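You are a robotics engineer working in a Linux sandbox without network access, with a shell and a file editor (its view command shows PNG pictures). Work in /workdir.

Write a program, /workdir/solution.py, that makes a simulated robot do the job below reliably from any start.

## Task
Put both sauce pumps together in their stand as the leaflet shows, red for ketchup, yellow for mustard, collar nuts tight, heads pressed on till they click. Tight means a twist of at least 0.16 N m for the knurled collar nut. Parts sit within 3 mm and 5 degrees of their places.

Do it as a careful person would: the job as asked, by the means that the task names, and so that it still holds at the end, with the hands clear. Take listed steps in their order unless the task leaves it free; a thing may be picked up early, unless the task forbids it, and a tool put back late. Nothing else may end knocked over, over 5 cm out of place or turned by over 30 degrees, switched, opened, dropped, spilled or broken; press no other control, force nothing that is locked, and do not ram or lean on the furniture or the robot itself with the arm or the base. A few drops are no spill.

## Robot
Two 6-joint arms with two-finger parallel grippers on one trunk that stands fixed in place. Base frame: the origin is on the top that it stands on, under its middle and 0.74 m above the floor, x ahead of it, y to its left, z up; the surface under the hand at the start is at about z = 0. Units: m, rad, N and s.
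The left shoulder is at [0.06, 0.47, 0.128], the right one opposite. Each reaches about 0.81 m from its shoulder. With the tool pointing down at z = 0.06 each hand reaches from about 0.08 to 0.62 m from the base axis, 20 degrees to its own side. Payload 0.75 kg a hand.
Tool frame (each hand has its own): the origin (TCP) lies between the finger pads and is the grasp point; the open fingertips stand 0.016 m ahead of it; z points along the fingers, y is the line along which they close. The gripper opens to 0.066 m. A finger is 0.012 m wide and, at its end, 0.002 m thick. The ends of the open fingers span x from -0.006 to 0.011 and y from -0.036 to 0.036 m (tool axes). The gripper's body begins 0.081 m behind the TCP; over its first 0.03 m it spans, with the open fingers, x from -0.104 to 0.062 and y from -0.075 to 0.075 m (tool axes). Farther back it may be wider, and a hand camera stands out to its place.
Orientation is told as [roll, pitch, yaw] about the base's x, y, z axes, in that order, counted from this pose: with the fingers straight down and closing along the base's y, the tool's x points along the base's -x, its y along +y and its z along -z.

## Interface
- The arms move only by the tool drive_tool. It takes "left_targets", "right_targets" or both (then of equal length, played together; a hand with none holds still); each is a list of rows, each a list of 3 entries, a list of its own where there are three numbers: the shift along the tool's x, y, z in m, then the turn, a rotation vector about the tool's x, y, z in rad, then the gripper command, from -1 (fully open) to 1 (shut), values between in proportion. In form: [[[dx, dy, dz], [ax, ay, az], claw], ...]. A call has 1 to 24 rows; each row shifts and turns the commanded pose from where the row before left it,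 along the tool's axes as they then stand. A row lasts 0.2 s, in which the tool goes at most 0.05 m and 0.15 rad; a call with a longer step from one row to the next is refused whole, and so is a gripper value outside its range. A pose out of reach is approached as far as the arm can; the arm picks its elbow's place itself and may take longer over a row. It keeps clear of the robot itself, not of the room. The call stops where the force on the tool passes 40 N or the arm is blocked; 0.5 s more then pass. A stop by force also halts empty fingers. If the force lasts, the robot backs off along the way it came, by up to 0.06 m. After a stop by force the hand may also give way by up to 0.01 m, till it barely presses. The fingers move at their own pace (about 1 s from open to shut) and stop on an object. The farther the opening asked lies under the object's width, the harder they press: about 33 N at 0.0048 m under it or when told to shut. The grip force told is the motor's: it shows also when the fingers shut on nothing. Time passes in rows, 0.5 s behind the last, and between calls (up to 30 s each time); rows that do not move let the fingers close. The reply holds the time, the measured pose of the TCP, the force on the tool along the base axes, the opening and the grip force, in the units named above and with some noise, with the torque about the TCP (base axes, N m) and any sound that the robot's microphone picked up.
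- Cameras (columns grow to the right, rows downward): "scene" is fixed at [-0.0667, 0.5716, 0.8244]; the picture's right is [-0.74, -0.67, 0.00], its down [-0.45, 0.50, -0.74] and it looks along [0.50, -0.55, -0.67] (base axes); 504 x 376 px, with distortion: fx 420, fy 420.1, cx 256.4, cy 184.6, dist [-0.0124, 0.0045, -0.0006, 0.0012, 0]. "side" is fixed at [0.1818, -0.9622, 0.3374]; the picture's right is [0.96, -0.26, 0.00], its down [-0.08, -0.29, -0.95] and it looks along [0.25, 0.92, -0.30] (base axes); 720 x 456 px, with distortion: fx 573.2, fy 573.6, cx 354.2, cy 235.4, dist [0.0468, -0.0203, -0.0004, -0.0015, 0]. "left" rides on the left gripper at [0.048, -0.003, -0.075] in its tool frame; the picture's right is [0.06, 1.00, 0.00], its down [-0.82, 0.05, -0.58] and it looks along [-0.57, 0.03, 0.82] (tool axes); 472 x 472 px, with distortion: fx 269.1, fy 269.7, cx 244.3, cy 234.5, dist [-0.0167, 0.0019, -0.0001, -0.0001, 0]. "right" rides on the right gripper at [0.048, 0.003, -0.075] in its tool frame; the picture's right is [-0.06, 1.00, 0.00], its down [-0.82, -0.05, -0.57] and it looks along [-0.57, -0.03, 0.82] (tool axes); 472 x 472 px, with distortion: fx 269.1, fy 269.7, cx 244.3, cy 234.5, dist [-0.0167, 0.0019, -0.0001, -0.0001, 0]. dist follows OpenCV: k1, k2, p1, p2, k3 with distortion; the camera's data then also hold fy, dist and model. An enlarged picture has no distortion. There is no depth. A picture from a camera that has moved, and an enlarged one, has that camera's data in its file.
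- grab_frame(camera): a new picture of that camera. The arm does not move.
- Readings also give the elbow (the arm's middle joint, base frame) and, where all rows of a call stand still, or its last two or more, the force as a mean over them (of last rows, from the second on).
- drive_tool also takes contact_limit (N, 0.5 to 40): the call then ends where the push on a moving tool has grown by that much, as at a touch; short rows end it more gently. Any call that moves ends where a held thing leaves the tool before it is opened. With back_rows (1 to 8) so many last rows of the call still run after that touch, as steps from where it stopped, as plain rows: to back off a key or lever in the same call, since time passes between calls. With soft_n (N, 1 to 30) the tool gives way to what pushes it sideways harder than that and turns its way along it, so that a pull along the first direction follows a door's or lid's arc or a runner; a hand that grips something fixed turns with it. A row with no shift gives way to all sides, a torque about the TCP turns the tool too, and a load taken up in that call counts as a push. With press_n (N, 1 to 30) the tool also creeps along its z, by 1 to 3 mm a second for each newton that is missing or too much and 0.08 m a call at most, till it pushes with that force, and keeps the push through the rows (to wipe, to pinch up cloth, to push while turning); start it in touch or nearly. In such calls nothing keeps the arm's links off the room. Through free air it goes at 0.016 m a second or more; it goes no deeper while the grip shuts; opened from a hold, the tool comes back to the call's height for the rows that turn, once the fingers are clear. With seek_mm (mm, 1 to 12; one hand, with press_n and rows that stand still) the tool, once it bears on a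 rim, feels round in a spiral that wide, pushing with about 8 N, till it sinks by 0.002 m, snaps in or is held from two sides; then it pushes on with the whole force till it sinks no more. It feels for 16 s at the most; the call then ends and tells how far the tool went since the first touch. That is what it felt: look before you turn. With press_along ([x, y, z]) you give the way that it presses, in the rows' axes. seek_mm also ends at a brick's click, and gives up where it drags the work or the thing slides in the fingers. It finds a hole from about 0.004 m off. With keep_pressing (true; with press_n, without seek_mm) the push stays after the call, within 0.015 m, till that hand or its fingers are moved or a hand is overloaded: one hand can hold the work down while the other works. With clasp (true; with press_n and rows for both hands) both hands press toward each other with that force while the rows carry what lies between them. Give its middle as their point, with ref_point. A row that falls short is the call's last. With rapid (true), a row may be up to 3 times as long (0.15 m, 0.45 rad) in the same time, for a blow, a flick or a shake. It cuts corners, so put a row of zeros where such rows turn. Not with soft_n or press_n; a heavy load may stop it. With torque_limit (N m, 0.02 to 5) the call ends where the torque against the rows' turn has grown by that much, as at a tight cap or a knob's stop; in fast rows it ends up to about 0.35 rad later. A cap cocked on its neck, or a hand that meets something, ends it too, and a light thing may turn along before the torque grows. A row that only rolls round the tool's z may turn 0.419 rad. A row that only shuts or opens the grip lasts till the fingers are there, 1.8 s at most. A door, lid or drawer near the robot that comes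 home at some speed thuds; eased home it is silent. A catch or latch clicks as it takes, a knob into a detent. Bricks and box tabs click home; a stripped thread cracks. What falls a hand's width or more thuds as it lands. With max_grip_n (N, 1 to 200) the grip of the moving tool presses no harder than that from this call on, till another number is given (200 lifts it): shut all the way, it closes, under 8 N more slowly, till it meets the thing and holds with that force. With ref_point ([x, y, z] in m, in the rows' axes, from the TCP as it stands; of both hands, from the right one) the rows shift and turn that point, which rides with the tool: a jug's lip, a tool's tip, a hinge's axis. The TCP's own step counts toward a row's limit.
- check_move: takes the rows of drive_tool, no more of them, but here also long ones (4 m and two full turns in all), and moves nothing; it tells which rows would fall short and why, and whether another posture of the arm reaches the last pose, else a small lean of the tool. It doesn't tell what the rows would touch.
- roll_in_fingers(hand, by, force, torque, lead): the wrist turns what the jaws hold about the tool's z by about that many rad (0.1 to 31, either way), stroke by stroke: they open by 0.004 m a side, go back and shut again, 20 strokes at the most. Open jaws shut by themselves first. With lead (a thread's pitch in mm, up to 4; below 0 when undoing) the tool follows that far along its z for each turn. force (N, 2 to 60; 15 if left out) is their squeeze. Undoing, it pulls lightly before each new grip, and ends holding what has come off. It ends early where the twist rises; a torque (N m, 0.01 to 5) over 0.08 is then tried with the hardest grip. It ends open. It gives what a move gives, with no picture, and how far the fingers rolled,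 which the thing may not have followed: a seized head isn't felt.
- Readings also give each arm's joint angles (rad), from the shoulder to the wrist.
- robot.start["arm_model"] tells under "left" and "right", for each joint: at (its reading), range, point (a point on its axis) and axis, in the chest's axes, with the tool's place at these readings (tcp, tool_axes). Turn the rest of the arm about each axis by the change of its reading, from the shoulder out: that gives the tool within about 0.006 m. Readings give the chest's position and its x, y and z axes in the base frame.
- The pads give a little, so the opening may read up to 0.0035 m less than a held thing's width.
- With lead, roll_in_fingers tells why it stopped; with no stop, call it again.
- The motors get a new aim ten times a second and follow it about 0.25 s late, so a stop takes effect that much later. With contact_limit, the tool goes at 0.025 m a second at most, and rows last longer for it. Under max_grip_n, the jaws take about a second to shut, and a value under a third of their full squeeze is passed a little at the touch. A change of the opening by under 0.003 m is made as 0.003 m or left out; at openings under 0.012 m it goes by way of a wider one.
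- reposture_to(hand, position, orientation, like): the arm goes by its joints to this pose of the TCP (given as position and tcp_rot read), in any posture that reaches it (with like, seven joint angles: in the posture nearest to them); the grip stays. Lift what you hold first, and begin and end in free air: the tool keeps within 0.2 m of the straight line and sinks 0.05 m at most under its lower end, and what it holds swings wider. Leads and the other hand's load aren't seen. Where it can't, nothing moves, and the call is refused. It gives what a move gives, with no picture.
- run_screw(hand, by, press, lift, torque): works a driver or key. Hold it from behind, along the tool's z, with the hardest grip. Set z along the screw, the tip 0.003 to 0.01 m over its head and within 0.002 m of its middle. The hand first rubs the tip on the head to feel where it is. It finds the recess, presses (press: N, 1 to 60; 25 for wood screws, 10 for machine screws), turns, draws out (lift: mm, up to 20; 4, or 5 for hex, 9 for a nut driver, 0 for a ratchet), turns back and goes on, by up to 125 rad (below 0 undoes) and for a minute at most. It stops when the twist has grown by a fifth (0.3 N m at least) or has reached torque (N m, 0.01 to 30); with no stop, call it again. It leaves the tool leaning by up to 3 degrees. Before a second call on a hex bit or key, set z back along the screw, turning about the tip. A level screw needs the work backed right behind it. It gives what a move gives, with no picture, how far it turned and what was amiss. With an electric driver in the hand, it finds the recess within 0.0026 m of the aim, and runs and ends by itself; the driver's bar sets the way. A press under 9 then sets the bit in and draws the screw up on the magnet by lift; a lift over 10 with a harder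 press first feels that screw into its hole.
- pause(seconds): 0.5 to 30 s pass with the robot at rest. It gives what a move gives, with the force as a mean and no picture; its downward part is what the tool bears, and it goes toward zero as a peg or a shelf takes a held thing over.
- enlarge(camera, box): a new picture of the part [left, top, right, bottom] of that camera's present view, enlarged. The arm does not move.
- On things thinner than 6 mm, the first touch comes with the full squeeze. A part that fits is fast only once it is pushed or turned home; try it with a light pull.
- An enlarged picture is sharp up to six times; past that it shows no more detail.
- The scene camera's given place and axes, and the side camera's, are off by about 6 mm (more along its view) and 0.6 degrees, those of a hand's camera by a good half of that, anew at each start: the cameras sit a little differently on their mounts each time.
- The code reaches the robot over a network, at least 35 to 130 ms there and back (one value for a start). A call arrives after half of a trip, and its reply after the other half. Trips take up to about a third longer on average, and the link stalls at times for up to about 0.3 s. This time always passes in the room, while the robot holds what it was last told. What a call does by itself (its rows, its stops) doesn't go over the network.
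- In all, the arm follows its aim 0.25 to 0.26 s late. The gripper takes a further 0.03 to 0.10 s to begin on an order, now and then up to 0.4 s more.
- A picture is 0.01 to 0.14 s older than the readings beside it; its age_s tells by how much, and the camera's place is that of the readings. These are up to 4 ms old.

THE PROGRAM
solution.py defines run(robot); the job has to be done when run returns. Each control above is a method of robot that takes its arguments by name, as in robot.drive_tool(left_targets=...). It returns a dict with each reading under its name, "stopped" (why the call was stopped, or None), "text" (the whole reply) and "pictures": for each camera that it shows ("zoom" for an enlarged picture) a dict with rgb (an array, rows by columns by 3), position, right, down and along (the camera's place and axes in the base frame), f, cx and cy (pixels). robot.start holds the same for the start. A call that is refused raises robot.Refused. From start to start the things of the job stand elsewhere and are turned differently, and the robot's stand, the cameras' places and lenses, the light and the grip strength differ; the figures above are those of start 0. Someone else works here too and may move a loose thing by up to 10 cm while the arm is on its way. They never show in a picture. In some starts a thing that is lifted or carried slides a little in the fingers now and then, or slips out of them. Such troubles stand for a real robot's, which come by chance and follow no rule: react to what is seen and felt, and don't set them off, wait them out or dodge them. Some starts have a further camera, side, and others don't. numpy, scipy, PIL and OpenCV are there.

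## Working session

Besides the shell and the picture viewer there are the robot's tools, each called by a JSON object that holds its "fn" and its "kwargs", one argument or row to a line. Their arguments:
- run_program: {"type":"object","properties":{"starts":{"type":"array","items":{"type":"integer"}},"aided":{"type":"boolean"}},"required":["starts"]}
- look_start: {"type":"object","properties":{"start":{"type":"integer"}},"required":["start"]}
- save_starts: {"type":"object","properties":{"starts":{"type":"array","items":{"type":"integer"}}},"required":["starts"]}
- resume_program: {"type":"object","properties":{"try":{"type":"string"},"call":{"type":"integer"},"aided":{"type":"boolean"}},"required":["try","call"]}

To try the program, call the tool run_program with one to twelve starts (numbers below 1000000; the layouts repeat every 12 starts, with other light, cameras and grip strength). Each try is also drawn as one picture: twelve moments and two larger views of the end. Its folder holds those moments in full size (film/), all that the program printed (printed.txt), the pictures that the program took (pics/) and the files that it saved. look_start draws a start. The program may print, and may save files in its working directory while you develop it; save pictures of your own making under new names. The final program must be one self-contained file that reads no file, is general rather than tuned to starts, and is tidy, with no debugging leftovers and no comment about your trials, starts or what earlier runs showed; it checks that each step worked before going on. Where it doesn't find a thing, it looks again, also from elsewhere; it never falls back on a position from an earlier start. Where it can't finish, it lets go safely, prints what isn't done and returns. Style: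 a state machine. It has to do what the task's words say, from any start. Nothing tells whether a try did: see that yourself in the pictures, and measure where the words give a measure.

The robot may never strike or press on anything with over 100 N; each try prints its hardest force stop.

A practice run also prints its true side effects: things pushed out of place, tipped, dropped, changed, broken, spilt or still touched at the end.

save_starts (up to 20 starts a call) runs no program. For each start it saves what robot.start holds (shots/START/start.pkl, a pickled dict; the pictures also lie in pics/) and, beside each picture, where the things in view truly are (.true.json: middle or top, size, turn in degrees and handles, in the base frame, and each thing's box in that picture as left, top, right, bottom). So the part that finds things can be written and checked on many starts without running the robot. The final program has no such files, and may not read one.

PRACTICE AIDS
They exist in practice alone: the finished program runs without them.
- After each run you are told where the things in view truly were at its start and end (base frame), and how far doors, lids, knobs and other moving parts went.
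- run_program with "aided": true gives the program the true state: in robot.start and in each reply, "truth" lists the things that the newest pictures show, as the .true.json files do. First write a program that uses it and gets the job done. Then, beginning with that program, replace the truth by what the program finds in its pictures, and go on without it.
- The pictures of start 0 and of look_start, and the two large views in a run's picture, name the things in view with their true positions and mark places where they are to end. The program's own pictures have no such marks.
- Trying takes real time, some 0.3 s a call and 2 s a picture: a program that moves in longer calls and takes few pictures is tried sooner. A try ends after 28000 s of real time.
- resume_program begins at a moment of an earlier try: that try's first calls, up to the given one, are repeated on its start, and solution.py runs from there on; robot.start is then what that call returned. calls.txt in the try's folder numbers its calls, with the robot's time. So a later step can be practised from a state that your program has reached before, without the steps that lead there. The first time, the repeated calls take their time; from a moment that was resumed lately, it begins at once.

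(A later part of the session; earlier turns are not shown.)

```bash
cd /workdir && cat src/40_atlas.py src/50_vision.py src/60_arm.py
```

```text
# ---------------------------------------------------------------- the map

class Atlas:
    """One Kalman filter over the errors of every pose and of both arms."""

    def __init__(self):
        self.cov, self.members = np.zeros((0, 0)), []

    def enrol(self, member, cov):
        size = len(self.cov)
        self.cov = np.pad(self.cov, (0, len(cov)))
        self.cov[size:, size:] = cov
        self.members.append(member)
        return slice(size, size + len(cov))

    def fade(self, at, keep, fresh):
        """Scales these errors by keep and adds new ones."""
        self.cov[at] *= keep
        self.cov[:, at] *= keep
        self.cov[at, at] += fresh

    def save(self):
        return self.cov.copy(), [dict(vars(member)) for member in self.members]

    def restore(self, saved):
        self.cov = saved[0].copy()
        for member, state in zip(self.members, saved[1]):
            vars(member).update(state)

    def doubt(self, slope):
        return slope @ self.cov @ slope.T

    def correct(self, slope, information, pull):
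        """Takes in a measurement of slope @ errors, given in information form."""
        shared = self.cov @ slope.T
        gain = shared @ np.linalg.inv(np.eye(len(slope)) + information @ slope @ shared)
        self.cov -= gain @ information @ shared.T
        self.cov = (self.cov + self.cov.T) / 2
        step = gain @ pull
        for member in self.members:
            member.absorb(step[member.at])


class Body:
    """A pose that hangs on a parent: another body, an arm, or the table (None)."""

    def __init__(self, atlas, parent, local, cov):
        self.atlas, self.parent, self.local = atlas, parent, local
        self.at = atlas.enrol(self, cov)

    def absorb(self, step):
        self.local = nudge(self.local, step)

    @property
    def pose(self):
        return self.parent.pose @ self.local if self.parent else self.local

    def slope(self):
        """How the pose in the room depends on the atlas's errors."""
        if self.parent:
            base = self.parent.pose
            slope = lever(base[:3, :3] @ self.local[:3, 3]) @ self.parent.slope()
        else:
            base, slope = np.eye(4), np.zeros((6, len(self.atlas.cov)))
        slope[:, self.at] += both(base)
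        return slope

    def seen_from(self, other):
        """The pose in the other's frame, and its slope."""
        here, there = self.pose, other.pose
        return inv(there) @ here, both(there).T @ (self.slope() - lever(here[:3, 3] - there[:3, 3]) @ other.slope())

    def settle(self, parent, local, cov):
        """Starts afresh on a new parent."""
        self.parent, self.local = parent, local
        self.atlas.fade(self.at, 0.0, cov)

    def loosen(self, cov):
        self.atlas.fade(self.at, 1.0, cov)


class Thing(Body):
    """A part, a rack, the stand or the leaflet; its origin is the middle of its foot (of a ball, its centre)."""

    def __init__(self, atlas, kind, colour=None):
        super().__init__(atlas, None, np.eye(4), np.zeros((6, 6)))
        self.kind, self.colour, self.shape = kind, colour, SHAPES[kind]
        self.home, self.play, self.firm = None, None, False

    def __str__(self):
        return f"the {self.colour} pump's {self.kind}" if self.colour else f"the {self.kind}"

    def lineage(self):
        """What it rests in, from the lowest up, and itself."""
        return (self.parent.lineage() if isinstance(self.parent, Thing) else []) + [self]

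    def family(self):
        """Itself and all that rests in it."""
        return [thing for thing in self.atlas.members if isinstance(thing, Thing) and self in thing.lineage()]

    def slack(self):
        """How far it may have moved unnoticed: on the table, in a seat or in the fingers."""
        if self.parent is None:
            return sliding(8 * MM, 6 * DEG)
        return loose(4 * MM, 6 * DEG) if isinstance(self.parent, Thing) else pinched(5 * MM, 8 * DEG)

    def rest_in(self, parent, home, play):
        """Puts it in a seat, where it has this much play."""
        self.home, self.play = home, play
        self.settle(parent, home, play)

    def shake(self, keep=0.6):
        """After a touch it may have slid on the table, or within its play."""
        if self.parent is None:
            self.loosen(sliding(1 * MM, 0.5 * DEG))
        else:
            self.local = nudge(self.home, keep * between(self.home, self.local))
            self.atlas.fade(self.at, keep, self.play * (1 - keep ** 2))


def sliding(shift, turn):
    return spread(shift, shift, 0, 0, 0, turn)


def on_table(shift, turn):
    return spread(shift, shift, 0.2 * MM, 0.1 * DEG, 0.1 * DEG, turn)


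def pinched(shift, turn):
    """How a thing gives between two flat pads."""
    return spread(shift, shift / 6, shift, turn / 5, turn, turn / 5)


def loose(shift, turn):
    return spread(shift, shift, shift, turn, turn, turn)
# ---------------------------------------------------------------- fitting shapes to pictures

BINS = 8


def picture_pose(picture):
    axes = np.transpose([picture["right"], picture["down"], picture["along"]])
    return pose(picture["position"], Rotation.from_matrix(axes).as_matrix())


def direction_bin(vectors):
    return np.round(np.arctan2(vectors[..., 1], vectors[..., 0]) * BINS / math.pi).astype(int) % BINS


class Lens:
    """A pinhole camera's picture plane."""

    def __init__(self, picture):
        self.focal, self.centre = picture["f"], np.array([picture["cx"], picture["cy"]])
        self.size = np.array(np.shape(picture["rgb"])[1::-1])

    def project(self, points):
        return points[..., :2] / np.maximum(points[..., 2:], 1e-3) * self.focal + self.centre

    def shows(self, points, border=3):
        spots = self.project(points)
        return (points[..., 2] > 0.02) & (spots > border).all(-1) & (spots < self.size - 1 - border).all(-1)

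    def rays(self, spots):
        spots = (np.asarray(spots, float) - self.centre) / self.focal
        return np.concatenate([spots, np.ones_like(spots[..., :1])], -1)

    def trace(self, frame, points, tangents):
        """For edge points of a thing at frame: spots, normals, and the spots' slopes for a step of the frame."""
        placed = apply(frame, points)
        depth = np.maximum(placed[:, 2:], 1e-3)
        by_shift = np.zeros((len(points), 2, 3))
        by_shift[:, 0, 0] = by_shift[:, 1, 1] = 1
        by_shift[:, :, 2] = -placed[:, :2] / depth
        by_shift *= (self.focal / depth)[:, None]
        by_turn = np.cross((placed - frame[:3, 3])[:, None], by_shift)
        along = np.einsum("nij,nj->ni", by_shift, tangents @ frame[:3, :3].T)
        normals = along[:, ::-1] * (-1, 1) / (np.linalg.norm(along, axis=1, keepdims=True) + 1e-9)
        return self.project(placed), normals, np.concatenate([by_shift, by_turn], 2)


class View(Lens):
    """An undistorted picture with its gradients and, per direction, the distance to the nearest edge in half pixels."""

    FAINT = 173  # the gradients are scaled so that this is the faintest edge that counts

    def __init__(self, picture, camera):
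        super().__init__(picture)
        self.camera, self.rgb = camera, np.asarray(picture["rgb"], np.uint8)
        smooth = cv2.GaussianBlur(self.rgb.astype(np.float32), (0, 0), 0.9)
        level = cv2.GaussianBlur(smooth.mean(2), (0, 0), 5)[..., None] + 30
        gx, gy = (cv2.Sobel(smooth, cv2.CV_32F, *order, scale=1 / 8) / level for order in ((1, 0), (0, 1)))
        xx, xy, yy = ((a * b).sum(2) for a, b in ((gx, gx), (gx, gy), (gy, gy)))
        scale = self.FAINT / max(0.014, 2.5 * float(np.percentile(np.sqrt(xx + yy), 30)))
        self.gradients = [np.clip(g * scale, -32000, 32000).astype(np.int16) for g in (gx, gy)]
        edges = cv2.Canny(*self.gradients, 100, 180, L2gradient=True) > 0
        turn = np.arctan2(2 * xy, xx - yy) / 2 * BINS / math.pi
        blanks = [(~edges | (abs(wrap(turn - k, BINS)) > 0.95)).astype(np.uint8) for k in range(BINS)]
        self.distance = np.array([cv2.convertScaleAbs(cv2.distanceTransform(blank, cv2.DIST_L2, 3), alpha=2) for blank in blanks])
        red, green, blue = smooth.transpose(2, 0, 1) + 4
        table = np.median(smooth[:self.size[1] // 3].sum(2))
        self.colours = {"red": (red > 1.6 * green) & (red > 1.6 * blue),
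                        "yellow": (green > 1.9 * blue) & (red > green) & (red < 1.6 * green),
                        "green": (green > 1.25 * red) & (green > 1.1 * blue),
                        "dark": smooth.sum(2) < 0.75 * table}

    def pixels(self, spots):
        return tuple(np.clip(np.rint(spots[..., i]).astype(np.intp), 0, self.size[i] - 1) for i in (1, 0))

    def nearness(self, spots, bins, reach):
        """1 on an edge of the right direction, falling to 0 beyond reach pixels."""
        y, x = self.pixels(spots)
        return np.exp(-0.5 * np.square(np.minimum(self.distance[bins, y, x].astype(np.float32) / (2 * reach), 9)))

    def crossings(self, spots, normals, reach):
        """How far along each normal the likeliest edge lies, and how clear it is (0 to 1)."""
        offsets = np.arange(-reach - 0.5, reach + 0.6, 0.5)
        places = (spots[:, None] + offsets[:, None] * normals[:, None]).astype(np.float32)
        gx, gy = (cv2.remap(g, places, None, cv2.INTER_LINEAR) / self.FAINT for g in self.gradients)
        nx, ny = normals[:, None, :1], normals[:, None, 1:]
        profile = np.linalg.norm(gx * nx + gy * ny, axis=2) - np.linalg.norm(gx * ny - gy * nx, axis=2)
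        middle = profile[:, 1:-1]
        peaks = (middle >= profile[:, :-2]) & (middle > profile[:, 2:]) & (middle > 1)
        merit = peaks * np.sqrt(np.clip(middle, 0, 8)) * np.exp(-0.5 * (offsets[1:-1] / (0.6 * reach)) ** 2)
        rows, best = np.arange(len(spots)), merit.argmax(1) + 1
        before, peak, after = (profile[rows, best + k] for k in (-1, 0, 1))
        found = merit.max(1) > 0
        offset = offsets[best] + 0.25 * (before - after) / np.minimum(before - 2 * peak + after, -1e-9)
        return np.where(found, offset, 0), found * np.clip(peak / 2.5, 0, 1)


class Camera(Body):
    """A camera on an arm's hand, or in the room."""

    ON_HAND = spread(3.5 * MM, 3.5 * MM, 5.5 * MM, 0.5 * DEG, 0.5 * DEG, 0.5 * DEG)
    IN_ROOM = loose(8 * MM, 0.6 * DEG)

    def __init__(self, robot, atlas, name, arm=None):
        picture = robot.start["pictures"][name]
        self.robot, self.name, self.lens, self.mount = robot, name, Lens(picture), picture_pose(picture)
        if arm:
            self.mount = inv(arm.chain.forward(arm.joints)) @ self.mount
        super().__init__(atlas, arm, self.mount, self.ON_HAND if arm else self.IN_ROOM)

    def view(self, box=None):
        """A new view of this part of its picture."""
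        box = [0, 0, *self.lens.size] if box is None else box
        picture = self.robot.enlarge(camera=self.name, box=[int(edge) for edge in box])["pictures"]["zoom"]
        if self.parent:
            self.parent.place(self.parent.joints, picture_pose(picture) @ inv(self.mount))
        return View(picture, self)


class Fit:
    """The step, likely under cov, that lays a thing's visible edges best onto a view's edges."""

    SCATTER = 1.2
    FLOOR = spread(0.1 * MM, 0.1 * MM, 0.2 * MM, 0.15 * DEG, 0.15 * DEG, 0.1 * DEG)
    SIZE_ERROR = 0.15 * MM

    def __init__(self, view, frame, cov, points, tangents):
        self.view, self.frame, self.points, self.tangents = view, frame, points, tangents
        farther = np.r_[apply(frame, points.mean(0)), 0, 0, 0] * self.SIZE_ERROR / norm(points.std(0))
        floor = self.FLOOR + np.outer(farther, farther) + sliding(0.3 * frame[2, 3] / view.focal, 0)
        self.cov = cov + floor
        self.prior = np.linalg.inv(self.cov)
        _, self.quality, self.step, information, pull = max(map(self.refine, self.search()), key=lambda fit: fit[0])
        soften = np.linalg.inv(np.eye(6) + information @ floor)
        self.information, self.pull = soften @ information, soften @ pull
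        self.surprise = math.sqrt(self.step @ self.prior @ self.step)

    def search(self):
        """A few different good steps, found by annealing a cloud of guesses."""
        thin = slice(None, None, 1 + len(self.points) // 160)
        spots, normals, slopes = self.view.trace(self.frame, self.points[thin], self.tangents[thin])
        across, bins = np.einsum("ni,nij->nj", normals, slopes), direction_bin(normals)
        stiffness = across.T @ across / len(across)
        self.blur = math.sqrt(np.trace(stiffness @ self.cov))
        reach = max(1.5, 0.4 * self.blur)
        random = np.random.default_rng(0)
        guesses = random.standard_normal((2000 if reach > 3 else 500, 6)) @ np.linalg.cholesky(self.cov).T * 1.3
        guesses[0] = 0
        while True:
            moved = spots + (guesses @ slopes.reshape(-1, 6).T).reshape(len(guesses), -1, 2)
            merit = self.view.nearness(moved, bins, reach).mean(1) - 0.004 * ((guesses @ self.prior) * guesses).sum(1)
            ranked = guesses[np.argsort(-merit)[:300]]
            last, reach = reach < 1.3, max(1.2, 0.7 * reach)
            kept = self.distinct(ranked, stiffness, 1.5 if last else 0.7 * reach, 3 if last else 24)
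            if last:
                return kept
            jitter = np.linalg.cholesky(np.linalg.inv(2 * self.prior + 3 * stiffness / reach ** 2))
            guesses = np.r_[kept, np.repeat(kept, 30, 0) + random.standard_normal((30 * len(kept), 6)) @ jitter.T]

    @staticmethod
    def distinct(ranked, stiffness, apart, count):
        kept = []
        while len(ranked) and len(kept) < count:
            kept.append(ranked[0])
            gaps = ranked - ranked[0]
            ranked = ranked[((gaps @ stiffness) * gaps).sum(1) > apart ** 2]
        return np.array(kept)

    def refine(self, step):
        """Robust least squares from this step: merit, quality, step, information and pull."""
        for reach in (4, 3, 3, 2, 2, 2):
            spots, normals, slopes = self.view.trace(nudge(self.frame, step), self.points, self.tangents)
            across = np.einsum("ni,nij->nj", normals, slopes)
            offsets, clear = self.view.crossings(spots, normals, reach)
            weights = clear / (1 + (offsets / (0.4 * reach)) ** 2) / self.SCATTER ** 2
            information = across.T @ (across * weights[:, None])
            pull = across.T @ (weights * (offsets + across @ step))
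            step = np.linalg.solve(information + self.prior, pull)
        quality = float(np.mean(np.minimum(2 * clear, 1) * np.exp(-0.5 * (offsets / 1.2) ** 2)))
        return quality - 0.004 * step @ self.prior @ step, quality, step, information, pull
# ---------------------------------------------------------------- one arm

class Arm:
    """Moves one arm by its joints, against their friction, and knows where its tool truly is."""

    ERRORS = spread(*[2 * DEG] * 3, *[4 * DEG] * 3, *[0.004, 0.006, 0.02, 0.02], *[2 * MM] * 3, *[0.4 * DEG] * 3)
    STRAY = loose(0.7 * MM, 0.15 * DEG)
    SAG = np.array([0, 0.0033, 0.0005, 0.003, 0.003, 0])
    FRICTION = np.array([0.0018, 0.003, 0.002, 0.002, 0.002, 0.0015])
    FRICTION_BY_LOAD = 0.0013
    STIFFNESS = 280.0
    OPEN = 66 * MM

    def __init__(self, robot, atlas, side):
        self.robot, self.atlas, self.side, self.heard = robot, atlas, side, ""
        start = robot.start
        self.chain = Chain(start["arm_model"][side], np.array(start["chest position"]))
        self.errors = np.zeros(22)
        self.at = atlas.enrol(self, np.pad(self.ERRORS, (0, 6)) + np.pad(self.STRAY, (16, 0)))
        self.joints = np.array(start[side + "_joint angles"])[self.chain.used]
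        self.read(start)
        self.camera = Camera(robot, atlas, side, self)
        self.command, self.claw, self.held = self.joints.copy(), -1.0, None
        self.way, self.slip = np.zeros(6), -self.SAG * self.chain.loads(self.joints)

    # Where the tool truly is.

    def read(self, reply):
        self.reply, self.opening = reply, reply[self.side + "_grip_width"]
        self.heard += str(reply.get("heard", ""))
        axes = Rotation.from_euler("xyz", reply[self.side + "_tcp_rot"]).as_matrix() @ DOWN
        self.place(np.array(reply[self.side + "_joint angles"])[self.chain.used], pose(reply[self.side + "_position"], axes))

    def place(self, near, reading):
        """Takes the joints next to near that give this reading of the tool's pose."""
        self.stand_at(near + np.linalg.lstsq(self.chain.slope(near), between(self.chain.forward(near), reading), 0.01)[0])

    def stand_at(self, joints):
        """Reckons with these joint readings; the part of the error that goes with the posture fades."""
        way = norm(joints - self.joints)
        keep = math.exp(-way / 0.5) * (0.93 if way > 0.003 else 1)
        self.atlas.fade(slice(self.at.stop - 6, self.at.stop), keep, self.STRAY * (1 - keep ** 2))
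        self.errors = np.r_[self.errors[:16], self.errors[16:] * keep]
        self.joints = joints
        self.pose = self.tool_at(joints)

    def absorb(self, step):
        self.errors = self.errors + step
        self.pose = self.tool_at(self.joints)

    def bend(self, joints):
        return self.errors[:6] + self.chain.loads(joints) * np.r_[0, self.errors[6:10], 0]

    def drift(self, frame):
        return lever(frame[:3, 3] - self.chain.shoulder) @ self.errors[10:16] + self.errors[16:]

    def tool_at(self, joints):
        frame = self.chain.forward(joints + self.bend(joints))
        return nudge(frame, self.drift(frame))

    def joints_for(self, goal):
        """The joint readings that put the tool truly at goal; None where the arm can't work."""
        joints = self.chain.inverse(nudge(goal, -self.drift(goal)))
        if joints is None:
            return None
        joints = joints - self.bend(joints)
        return joints if self.chain.allows(joints) else None

    def slope(self):
        by_joint = self.chain.slope(self.joints + self.bend(self.joints))
        slope = np.zeros((6, len(self.atlas.cov)))
        slope[:, self.at] = np.c_[by_joint, (by_joint * self.chain.loads(self.joints))[:, 1:5],
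                                  lever(self.pose[:3, 3] - self.chain.shoulder), np.eye(6)]
        return slope

    def solids(self, camera):
        """Shapes and poses of what may stand in this camera's way."""
        hand = Shape()
        hand.boxes = hand_boxes(self.opening)[:2 * len(FINGER_SLABS) if camera is self.camera else None]
        shoulder, elbow, wrist = self.chain.links(self.joints + self.bend(self.joints))[1][[1, 2, 4]]
        limbs = [limb(shoulder * (1, 1, 0), shoulder, 0.07), limb(shoulder, elbow, 0.035), limb(elbow, wrist, 0.04)]
        return [(hand, self.pose)] + ([] if camera is self.camera else limbs)

    # Moving.  A joint trails its command by its sag and by its friction, which acts against its way.

    def lag(self, joints):
        loads = self.chain.loads(joints)
        return self.slip + self.SAG * loads - self.way * (self.FRICTION + self.FRICTION_BY_LOAD * abs(loads))

    def call(self, rows, **options):
        for start in range(0, len(rows), 24):
            self.read(self.robot.drive_tool(**{self.side + "_targets": rows[start:start + 24]}, **options))
            if self.reply["stopped"]:
                self.anchor()
                raise Trouble(f"the {self.side} arm was stopped: {self.reply['stopped']}")

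    def anchor(self):
        """After a stop, the robot takes the measured pose for its command."""
        self.command, self.slip = self.joints.copy(), np.zeros(6)

    def rows_to(self, command, pace):
        """Rows that take the command there along a line in the joints, easing in and out."""
        probes = [self.chain.forward(self.command + (command - self.command) * k / 8) for k in range(9)]
        hops = np.array([between(a, b) for a, b in zip(probes, probes[1:])])
        count = math.ceil(12 * max(np.linalg.norm(hops[:, :3], axis=1).max() / pace,
                                   np.linalg.norm(hops[:, 3:], axis=1).max() / (3 * pace), 0.01))
        share = np.linspace(0, 1, count + 1)
        frames = [self.chain.forward(self.command + (command - self.command) * s) for s in share ** 2 * (3 - 2 * share)]
        self.command = command
        hops = [inv(a) @ b for a, b in zip(frames, frames[1:])]
        return [[hop[:3, 3].tolist(), rotvec(hop).tolist(), self.claw] for hop in hops]

    def still(self, count):
        return [[[0.0] * 3, [0.0] * 3, self.claw]] * count

    def drive(self, path, pace=0.02, learn=0.7):
        """Moves through these joint readings, and learns from how far it then trails."""
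        rows = []
        for last, joints in zip([self.joints] + path, path):
            self.way = np.clip(self.way + (joints - last) / 0.002, -1, 1)
            rows += self.rows_to(joints - self.lag(joints), pace)
        self.call(rows + self.still(1))
        self.slip += learn * (self.joints - self.command - self.lag(self.joints))

    def line_to(self, goal, pitch=0.015):
        """Joint readings along the straight way to goal."""
        step = between(self.pose, goal)
        count = max(1, math.ceil(norm(step[:3]) / pitch), math.ceil(norm(step[3:]) / 0.2))
        path = [self.joints_for(nudge(self.pose, step * (k + 1) / count)) for k in range(count)]
        if any(joints is None for joints in path):
            raise NoWay(f"the {self.side} arm can't reach there")
        return path

    def move(self, goal, within=3 * MM, tries=4, point=(0, 0, 0)):
        """Goes straight to goal and corrects till this point of the tool is that near sideways."""
        for attempt in range(tries + 1):
            miss, turn = apply(goal, point) - apply(self.pose, point), between(self.pose, goal)[3:]
            level, square = abs(miss[2]) < within + 0.7 * MM, norm(turn) < 0.3 * DEG + 5 * within
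            if norm(miss[:2]) < within and level and square or attempt == tries:
                return norm(miss[:2])
            axes = self.pose[:3, :3] if square and norm(miss) < 4 * MM else goal[:3, :3]
            self.drive(self.line_to(pose(apply(goal, point) - axes @ point, axes)))

    def lower(self, goal, strides, point=(0, 0, 0), give=4 * MM):
        """Goes down on goal's plumb line by these strides; stops where it stays behind by give.

        Returns the height of this point of the tool over its place at goal."""
        def offset():
            return apply(self.pose, point) - apply(goal, point)

        aim, trim, forces = offset()[2], np.zeros(3), []
        for stride in strides:
            before, aim = offset()[2], aim - stride
            self.drive(self.line_to(shifted(goal, Z * aim + trim)), pace=0.008, learn=0.0)
            forces.append(self.reply[self.side + "_force"][2])
            if before - offset()[2] > 0.6 * stride:
                trim = np.clip(trim - offset() * (0.6, 0.6, 0), -3 * MM, 3 * MM)
            if offset()[2] - aim > (give / 2 if forces[-1] > max(forces[0], 2) + 4 else give):
                break
        height = offset()[2]
        self.drive([self.joints], learn=0.0)
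        return height

    def push(self, force):
        """Presses straight down with this much more force on what the fingertips touch; gives the force read."""
        torques = self.chain.slope(self.joints)[2] * -force
        self.call(self.rows_to(self.command + torques / self.STIFFNESS, 0.006) + self.still(2))
        return self.reply.get(self.side + "_mean force", self.reply[self.side + "_force"])[2]

    def roll(self, angle, twist):
        """Screws what lies between the open fingers; tells how far they rolled and whether the twist was reached."""
        self.call(self.still(1), max_grip_n=200)
        lead = math.copysign(3, angle)
        self.read(self.robot.roll_in_fingers(hand=self.side, by=angle, force=15, torque=twist, lead=lead))
        self.anchor()
        rolled, text = self.reply.get("fingers rolled", 0.0), self.reply["text"]
        self.open_to(self.OPEN)
        return rolled, "rose to the torque" in text

    def open_to(self, opening):
        self.claw = float(np.clip(1 - 2 * opening / self.OPEN, -1, 1))
        self.call(self.still(3))

    def shut(self, force):
        self.claw = 1.0
        self.call(self.still(4), max_grip_n=force)
```

```bash
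cd /workdir && cat src/70_eyes.py src/75_finder.py src/85_cell.py
```

```text
# ---------------------------------------------------------------- looking at the things

class Eyes:
    """Corrects the atlas from the cameras' pictures."""

    SURE, GOOD = 0.5, 0.73
    TRUNK = limb(0 * Z, 0.9 * Z, 0.025)

    def __init__(self, robot, atlas, arms, things):
        self.atlas, self.arms, self.things = atlas, arms, things
        self.fixed = [Camera(robot, atlas, name) for name in ("scene", "side") if name in robot.start["pictures"]]

    def visible(self, camera, thing, lens):
        """The thing's edge points and tangents that this lens of the camera shows."""
        eye, frame = camera.pose[:3, 3], thing.pose
        points, tangents = thing.shape.edges(apply(inv(frame), eye))
        placed = apply(frame, points)
        seen = lens.shows(apply(inv(camera.pose), placed))
        robot = [self.TRUNK] + [solid for arm in self.arms for solid in arm.solids(camera)]
        for shape, at in [(other.shape, other.pose) for other in self.things] + robot:
            back = inv(at)
            seen[seen] = ~shape.hides(apply(back, placed[seen]), apply(back, eye))
        return points[seen], tangents[seen]

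    def frame_box(self, camera, things):
        """The part of the picture that holds these things, wherever they may be."""
        low, high, lens = [], [], camera.lens
        for thing in things:
            points, tangents = self.visible(camera, thing, lens)
            if len(points):
                frame, slope = thing.seen_from(camera)
                spots, _, slopes = lens.trace(frame, points, tangents)
                margin = 5 + 2.5 * np.sqrt(np.einsum("nij,jk,nik->ni", slopes, self.atlas.doubt(slope), slopes))
                low.append((spots - margin).min(0))
                high.append((spots + margin).max(0))
        if not low:
            return None
        low, high = np.clip(np.min(low, 0), 0, None), np.minimum(np.max(high, 0), lens.size)
        size = np.ceil(lens.size * np.clip(max((high - low) / lens.size), 1 / 6, 1))
        corner = np.clip((low + high - size) / 2, 0, lens.size - size).astype(int)
        return [*corner, *(corner + size)]

    def witnesses(self, arm, things):
        """The two cameras, other than the arm's own, that show these things best."""
        def worth(camera):
            counts = [len(self.visible(camera, thing, camera.lens)[0]) for thing in things]
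            shown = sum(min(count, 50) for count in counts if count > 14)
            return shown ** 2 * camera.lens.focal / norm(camera.pose[:3, 3] - things[0].pose[:3, 3])

        others = self.fixed + [other.camera for other in self.arms if other is not arm]
        return [camera for camera in sorted(others, key=worth, reverse=True)[:2] if worth(camera)]

    def fit(self, view, thing):
        """The thing's fit to the view and the slope of its pose; None if too little of it shows."""
        points, tangents = self.visible(view.camera, thing, view)
        if len(points) < 14:
            return None, None
        frame, slope = thing.seen_from(view.camera)
        fit = Fit(view, frame, self.atlas.doubt(slope), points, tangents)
        return (fit, slope) if len(points) > min(2 * fit.blur, 55) else (None, None)

    def check(self, view, thing):
        """The fit's quality, with the atlas corrected, if the thing is found; 0 if not; None if out of sight."""
        fit, slope = self.fit(view, thing)
        if fit is None:
            return None
        if fit.quality < self.SURE + min(0.004 * fit.blur, 0.15) - 0.12 * (thing.firm or thing.kind == "spring"):
            return 0
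        self.atlas.correct(slope, fit.information, fit.pull)
        return fit.quality

    def locate(self, views, thing):
        """Like check, for several views.  A thing that may have moved and fits badly is also sought a little way off."""
        before = self.atlas.save()
        votes = {view: self.check(view, thing) for view in views}
        views = [view for view in views if votes[view] is not None]
        if not views:
            return None
        quality = np.mean([votes[view] for view in views])
        to_beat, best = quality + 0.08, self.atlas.save()
        for lead in range(len(views) if quality < self.GOOD and not thing.firm else 0):
            self.atlas.restore(before)
            thing.loosen(thing.slack())
            wider = np.mean([self.check(view, thing) or 0 for view in views[lead:] + views[:lead]])
            if wider > to_beat:
                to_beat, quality, best = wider, wider, self.atlas.save()
        self.atlas.restore(best if quality > 0.3 else before)
        return quality if quality > 0.3 else 0

    def look(self, cameras, things, frame=()):
        """Locates the things in a picture from each camera, enlarged round those in frame."""
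        views = [camera.view(self.frame_box(camera, frame)) for camera in cameras]
        return {thing: self.locate(views, thing) for thing in things}

    def green_bore(self, camera, barrel):
        """Whether the barrel's bore shines green, as it does over a ball that no spring covers."""
        view = camera.view(self.frame_box(camera, [barrel]))
        mouth = np.concatenate([circle(6 * radius) * radius + Z * 103 for radius in range(1, 10)]) * MM
        spots = view.pixels(view.project(apply(barrel.seen_from(camera)[0], mouth)))
        red, green, blue = cv2.GaussianBlur(view.rgb.astype(np.float32), (0, 0), 1.5)[spots].T + 6
        return np.percentile(2 * green / (red + blue), 90) > 1.2

    def calibrate(self, arm, views):
        """Finds the camera's place on the hand from the open fingers, which stay dark in all these views."""
        brightest = np.max([view.rgb for view in views], 0)
        view = View({"rgb": brightest, "f": views[0].focal, "cx": views[0].centre[0], "cy": views[0].centre[1]}, arm.camera)
        shape = finger_shape(arm.opening)
        frame, slope = Body.seen_from(arm, arm.camera)
        seen = view.shows(apply(frame, shape.points))
        fit = Fit(view, frame, self.atlas.doubt(slope), shape.points[seen], shape.tangents[seen])
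        if fit.quality > self.SURE:
            self.atlas.correct(slope, fit.information, fit.pull)

    def register(self, things):
        """Finds the fixed cameras' true places from these things, each of the first few in turn leading; else does without."""
        for camera in list(self.fixed):
            view, before = camera.view(self.frame_box(camera, things)), self.atlas.save()
            quality, best = 0.55, before
            for lead in range(4):
                votes = [self.check(view, thing) for thing in things[lead:] + things[:lead]]
                votes = [vote for vote in votes if vote is not None]
                if len(votes) > 2 and np.mean(votes) > quality + 0.02:
                    quality, best = np.mean(votes), self.atlas.save()
                self.atlas.restore(before)
            self.atlas.restore(best)
            if best is before:
                self.fixed.remove(camera)
# ---------------------------------------------------------------- finding things on the table

class Shot(NamedTuple):
    """A whole picture, and the joint readings that it was taken at."""
    arm: Arm
    joints: np.ndarray
    view: View


class Template:
    """The edges and the coloured spots that a thing and its load show from above, when it leans by tilt and lies so high."""

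    ABOVE = np.array([0.001, 0, 3])

    def __init__(self, root, tilt=0 * Z, height=0.0):
        axes, cloud = rot(tilt), root.shape.cloud
        self.stance = pose((*(-axes[:2, 2] * cloud[:, 2].max() / 2), height - (cloud @ axes[2]).min()), axes)
        family = [(thing, self.stance @ inv(root.pose) @ thing.pose) for thing in root.family()]

        def open_above(points):
            return ~np.any([thing.shape.hides(apply(inv(at), points), apply(inv(at), self.ABOVE)) for thing, at in family], 0)

        edges = [(at, *thing.shape.edges(apply(inv(at), self.ABOVE))) for thing, at in family]
        points = np.concatenate([apply(at, points) for at, points, _ in edges])
        tangents = np.concatenate([tangents @ at[:3, :3].T for at, _, tangents in edges])
        kept = np.flatnonzero(open_above(points) & (abs(tangents[:, 2]) < 0.8) & (points[:, 2] > height + 2 * MM))
        kept = kept[::1 + len(kept) // 70]
        self.points, self.tangents = points[kept], tangents[kept]
        along = abs(self.tangents[:, 0]) > abs(self.tangents[:, 1])
        self.groups = [group for group in (along, ~along) if group.any()]
        spots = [(apply(at, point), colour or thing.colour) for thing, at in family for point, colour in thing.shape.spots]
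        self.spots = [(point, colour) for point, colour in spots if open_above(point[None])[0]]
        self.radius = max(norm(point[:2]) for point in [*self.points, *(point for point, _ in self.spots)])
        self.cell = max(3 * MM, self.radius / 25)
        period = 2 * math.pi / (1 if norm(tilt) else root.shape.turns)
        self.yaws = steps(0, period, 1.5 * self.cell / self.radius)[:-1]

    def match(self, view, camera, free, centre, reach):
        """The best few scores and poses within reach of centre; only free pixels count."""
        rim, half = math.ceil(self.radius / self.cell) + 1, math.ceil(reach / self.cell)
        line = np.arange(-half - rim, half + rim + 1) * self.cell
        cells = np.stack(np.meshgrid(line + centre[0], line + centre[1], [0.0], indexing="ij"), -1)[:, :, 0]
        planes, layers = {}, {}

        def plane(height):
            if height not in planes:
                points = apply(inv(camera), cells + Z * height).astype(np.float32)
                spots = view.project(points)
                planes[height] = points, spots, view.shows(points) & free[view.pixels(spots)]
            return planes[height]

        def layer(height, channel):
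            points, spots, usable = plane(height)
            if isinstance(channel, str):
                painted = view.colours[channel][view.pixels(spots)] & usable
                return np.minimum(2 * cv2.blur(painted.astype(np.float32), (3, 3)), 1)
            along = (rot(Z * channel * math.pi / BINS) @ X) @ camera[:3, :3]
            across = (along[:2] * points[..., 2:] - points[..., :2] * along[2])[..., ::-1] * (-1, 1)
            near = view.nearness(spots, direction_bin(across), 0.8 * self.cell * view.focal / abs(points[..., 2]))
            near = (near * usable).astype(np.float32)
            return near - cv2.blur(near, (9, 9))

        def mean(marks):
            total = np.zeros((2 * half + 1, 2 * half + 1), np.float32)
            for point, channel in marks:
                key = round(point[2] / self.cell) * self.cell, channel
                if key not in layers:
                    layers[key] = layer(*key)
                i, j = rim + np.rint(point[:2] / self.cell).astype(int)
                total += layers[key][i:i + len(total), j:j + len(total)]
            return total / max(len(marks), 1)

        scores = []
        for turn in (rot(Z * yaw) for yaw in self.yaws):
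            sides = [mean(list(zip(self.points[group] @ turn.T, direction_bin(self.tangents[group] @ turn.T))))
                     for group in self.groups]
            edges = 0.75 * np.min(sides, 0) + 0.25 * np.max(sides, 0)
            scores.append(edges + 0.5 * mean([(turn @ point, colour) for point, colour in self.spots]))
        best, turns, found = np.max(scores, 0), np.argmax(scores, 0), []
        for _ in range(3):
            i, j = np.unravel_index(best.argmax(), best.shape)
            found.append((float(best[i, j]), flat(*cells[i + rim, j + rim], self.yaws[turns[i, j]]) @ self.stance))
            best[max(i - 6, 0):i + 7, max(j - 6, 0):j + 7] = -1
        return found


class Finder:
    """Finds a thing in some shots; it counts as found only where two of them agree on it."""

    def __init__(self, eyes):
        self.eyes, self.atlas = eyes, eyes.atlas

    @staticmethod
    def free_pixels(shot, others):
        """The pixels that neither these things nor a finger cover."""
        arm, free = shot.arm, np.ones(shot.view.size[::-1], np.uint8)
        fingers = hand_boxes(arm.opening)[:2 * len(FINGER_SLABS)]
        clouds = [apply(thing.pose, thing.shape.cloud) for thing in others]
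        for cloud in clouds + [apply(arm.pose, grid(*box.T)) for box in fingers]:
            spots = shot.view.project(apply(inv(arm.camera.pose), cloud)).clip(-5000, 5000)
            cv2.fillConvexPoly(free, cv2.convexHull(spots.astype(np.int32)), 0)
        return cv2.erode(free, np.ones((5, 5))) > 0

    def guesses(self, templates, shots, near, others):
        """Scores, templates, shots and poses of the matches beside the other things, the best first."""
        found, saved = [], self.atlas.save()
        for shot in shots:
            shot.arm.stand_at(shot.joints)
            camera, free = shot.arm.camera.pose, self.free_pixels(shot, others)
            for template in templates:
                centre, reach = near or (camera[:3, 3] + 0.3 * camera[:3, 2], 0.33 + template.radius)
                matches = template.match(shot.view, camera, free, centre, reach)
                found += [(score, template, shot, frame) for score, frame in matches if score > 0.15]
        self.atlas.restore(saved)
        return sorted(found, key=first, reverse=True)

    @staticmethod
    def painted(template, thing, shot):
        """Whether each of the thing's colours shows at about half of its spots or more."""
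        frame, view, shown = inv(shot.arm.camera.pose) @ thing.pose, shot.view, {}
        for point, colour in template.spots:
            around = view.project(apply(frame, point)) + grid((-1.5, 0, 1.5), (-1.5, 0, 1.5))
            shown.setdefault(colour, []).append(view.colours[colour][view.pixels(around)].any())
        return all(np.mean(spots) > 0.39 for spots in shown.values())

    def confirm(self, template, thing, lead, shots):
        """Fits the thing where the template matched in the lead shot, then checks it in the others."""
        lead.arm.stand_at(lead.joints)
        frame, slope = thing.seen_from(lead.arm.camera)
        sight, up = unit(frame[:3, 3]), lead.arm.camera.pose[2, :3]
        matched = np.zeros((6, 6))
        matched[:3, :3] = (np.eye(3) - np.outer(sight, sight)) / (1.2 * template.cell) ** 2
        matched[3:, 3:] = np.outer(up, up) / (4 * DEG) ** 2
        self.atlas.correct(slope, matched, np.zeros(6))
        quality = self.eyes.check(lead.view, thing)
        if not quality or not self.painted(template, thing, lead):
            return False

        agreed = self.votes(thing, [shot for shot in shots if shot is not lead])
        return bool(agreed) and quality + max(agreed) > (1.15 if template.spots else 1.35)

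    def votes(self, thing, shots, shifty=False):
        """The qualities of the thing's good fits to these shots, unless most that should show it don't."""
        def shown(shot):
            shot.arm.stand_at(shot.joints)
            return len(self.eyes.visible(shot.arm.camera, thing, shot.view)[0])

        votes = [self.eyes.locate([shot.view], thing) if shifty else self.eyes.check(shot.view, thing)
                 for shot in sorted(shots, key=shown, reverse=True) if shown(shot)]
        agreed = [vote for vote in votes if vote]
        return agreed if len(agreed) > votes.count(0) / 2 else []

    def attempt(self, thing, shots, test):
        """Keeps what test does to the atlas, and the thing on the map, only if it comes out true."""
        family, saved, now = thing.family(), self.atlas.save(), {shot.arm: shot.arm.joints for shot in shots}
        self.eyes.things += [member for member in family if member not in self.eyes.things]
        if not test():
            self.forget(thing)
            self.atlas.restore(saved)
            return False
        for arm, joints in now.items():
            arm.stand_at(joints)
        return True

    def forget(self, thing):
        self.eyes.things[:] = [other for other in self.eyes.things if other not in thing.family()]

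    def recheck(self, thing, shots):
        """Whether the thing is where the atlas has it, or nearly."""
        return self.attempt(thing, shots, lambda: sum(sorted(self.votes(thing, shots, True))[-2:]) > 1.3)

    def find(self, thing, shots, near=None):
        """Looks for a thing that stands on the table, anywhere or within near = (centre, reach)."""
        def stands(template, shot, frame):
            thing.settle(None, frame, on_table(0.1, 30 * DEG))
            return self.confirm(template, thing, shot, shots)

        self.forget(thing)
        guesses = self.guesses([Template(thing)], shots, near, self.eyes.things)
        return any(self.attempt(thing, shots, lambda: stands(*guess[1:])) for guess in guesses[:10])

    def find_fallen(self, thing, shots, near):
        """Looks for a part that may also lean, lie on its side or lie on other things; the first two shots lead."""
        def lies(template, shot, frame):
            thing.settle(None, frame, spread(0.1, 0.1, 0.025, 10 * DEG, 10 * DEG, 30 * DEG))
            return self.confirm(template, thing, shot, shots)

        sides = circle(8)[:max(8 // thing.shape.turns, 1)]
        tilts = [0 * Z] + [side * angle * DEG for side in sides for angle in (20, 40, 65, 90) if thing.kind != "ball"]
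        self.forget(thing)
        twins = [other for other in self.eyes.things if other.kind in (thing.kind, "leaflet")]
        guesses = self.guesses([Template(thing, tilt, height) for tilt in tilts for height in (0, 0.04, 0.085)], shots[:2], near, twins)
        return any(self.attempt(thing, shots, lambda: lies(*guess[1:])) for guess in guesses[:30])
# ---------------------------------------------------------------- both arms among the things

class Cell:
    """Moves the arms clear of the things and of each other, and shows them the table from many sides."""

    # Bearing from the shoulder toward the middle (degrees), distance, and the fingers' lean (degrees).
    OUTLOOKS = [(45, 0.30, 10), (78, 0.30, 10), (115, 0.22, 0), (70, 0.17, 0), (20, 0.17, 0), (10, 0.32, 10)]
    PARKED = (-15, 0.25, 0)
    ALOFT = 0.32

    def __init__(self, robot):
        self.atlas, self.things, self.table, self.out = Atlas(), [], [], None
        self.arms = [Arm(robot, self.atlas, side) for side in ("right", "left")]
        self.eyes = Eyes(robot, self.atlas, self.arms, self.things)
        self.finder = Finder(self.eyes)
        self.stand, self.leaflet = Thing(self.atlas, "stand"), Thing(self.atlas, "leaflet")
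        bases = [post(arm.chain.shoulder, (0.1, 0.02), (0.07, 0.17)) for arm in self.arms]
        self.robot_cloud = np.concatenate(bases + [post(0 * Z, (0.055, 0.09), (0.03, 0.6))])

    def cloud(self, but=None):
        return np.concatenate([apply(thing.pose, thing.shape.cloud) for thing in self.things if thing is not but] + [self.robot_cloud])

    def space(self, arm):
        """What this arm must keep clear of, the other hand included."""
        other = next(other for other in self.arms if other is not arm)
        hand = [apply(other.pose, grid(*np.linspace(*box, 4).T)) for box in hand_boxes(other.opening)[-len(HAND_BOXES) - 2:]]
        return Space(np.concatenate([self.cloud(arm.held), *hand]), arm.opening, arm.held, arm.held and arm.held.local)

    def travel(self, arm, goal):
        """Takes the tool to goal; the other arm is parked first."""
        if self.out not in (None, arm):
            self.park(self.out)
        self.out = arm
        arm.drive(self.space(arm).route(arm, goal), pace=0.04)

    def park(self, arm):
        """Takes the hand out of the way, to where its camera watches the stand."""
        goal = self.outlook(arm, *self.PARKED)
        to_stand = self.stand.pose[:3, 3] - goal[:3, 3]
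        watching = (pose(goal[:3, 3], tool_axes(heading(to_stand), tilt * DEG)) for tilt in (25, 15))
        self.travel(arm, next((at for at in watching if self.stand in self.things and arm.joints_for(at) is not None), goal))
        self.out = None

    def rise(self, arm, least):
        """Lifts the tool straight up, so far at least and on till it is clear, as far as the arm reaches."""
        space, goal = self.space(arm), arm.pose
        for height in np.arange(0.01, least + 0.11, 0.005):
            higher = shifted(arm.pose, Z * height)
            if arm.joints_for(higher) is None:
                break
            goal = higher
            if height >= least and space.gap(goal) > 5 * MM:
                break
        arm.move(goal, 5 * MM, 1)

    def first_free(self, arm, goals):
        """The first of these tool poses that the arm reaches with room to spare."""
        space = self.space(arm)
        return next((goal for goal in goals if arm.joints_for(goal) is not None and space.gap(goal) > 8 * MM), None)

    def outlook(self, arm, bearing, distance, tilt):
        azimuth = -math.copysign(DEG, arm.chain.shoulder[1]) * bearing
        point = arm.chain.shoulder * (1, 1, 0) + rot(Z * azimuth) @ X * distance + Z * self.ALOFT
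        return pose(point, tool_axes(azimuth, tilt * DEG))

    @staticmethod
    def shoot(arm):
        view = arm.camera.view()
        return Shot(arm, arm.joints, view)

    def look_round(self):
        """Shots from above all things; they also show each camera's place on its hand."""
        shots = []
        for arm in self.arms:
            self.rise(arm, self.ALOFT - arm.pose[2, 3])
            for outlook in self.OUTLOOKS + [self.PARKED]:
                self.travel(arm, self.outlook(arm, *outlook))
                shots.append(self.shoot(arm))
            self.out = None
            self.eyes.calibrate(arm, [shot.view for shot in shots if shot.arm is arm])
        return shots

    def tour(self, centres, height):
        """Takes a camera this high over each centre, from two sides, and yields its arm: the nearer one, or the laden one."""
        def lookout(arm, centre, swing, tilt):
            axes = tool_axes(heading(centre - arm.chain.shoulder) + swing, tilt)
            camera = pose(axes=axes) @ arm.camera.mount
            ray = camera[:3, :3] @ arm.camera.lens.rays(arm.camera.lens.size * (0.5, 0.25))
            return pose(centre + ray * height / ray[2] - camera[:3, 3], axes)

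        arms = [arm for arm in self.arms if arm.held] or self.arms
        for arm in sorted(arms, key=lambda arm: arm is not self.out):
            for centre, swing in itertools.product(centres, (-20 * DEG, 20 * DEG)):
                if arm is min(arms, key=lambda arm: norm(centre - arm.chain.shoulder)):
                    goal = self.first_free(arm, (lookout(arm, centre, swing, tilt * DEG) for tilt in range(0, 50, 10)))
                    if goal is not None:
                        with contextlib.suppress(NoWay):
                            self.travel(arm, goal)
                            yield arm

    def look_over(self, centres, height):
        return [self.shoot(arm) for arm in self.tour(centres, height)]

    def map_table(self):
        """Notes the points between the things as places that are surely on the table."""
        outline = cv2.convexHull(np.float32([thing.pose[:2, 3] for thing in self.things if thing is not self.leaflet]))
        points = grid(np.arange(-0.3, 0.7, 0.025), np.arange(-0.7, 0.7, 0.025), [0])
        self.table = [point for point in points if cv2.pointPolygonTest(outline, tuple(point[:2]), False) >= 0]
```

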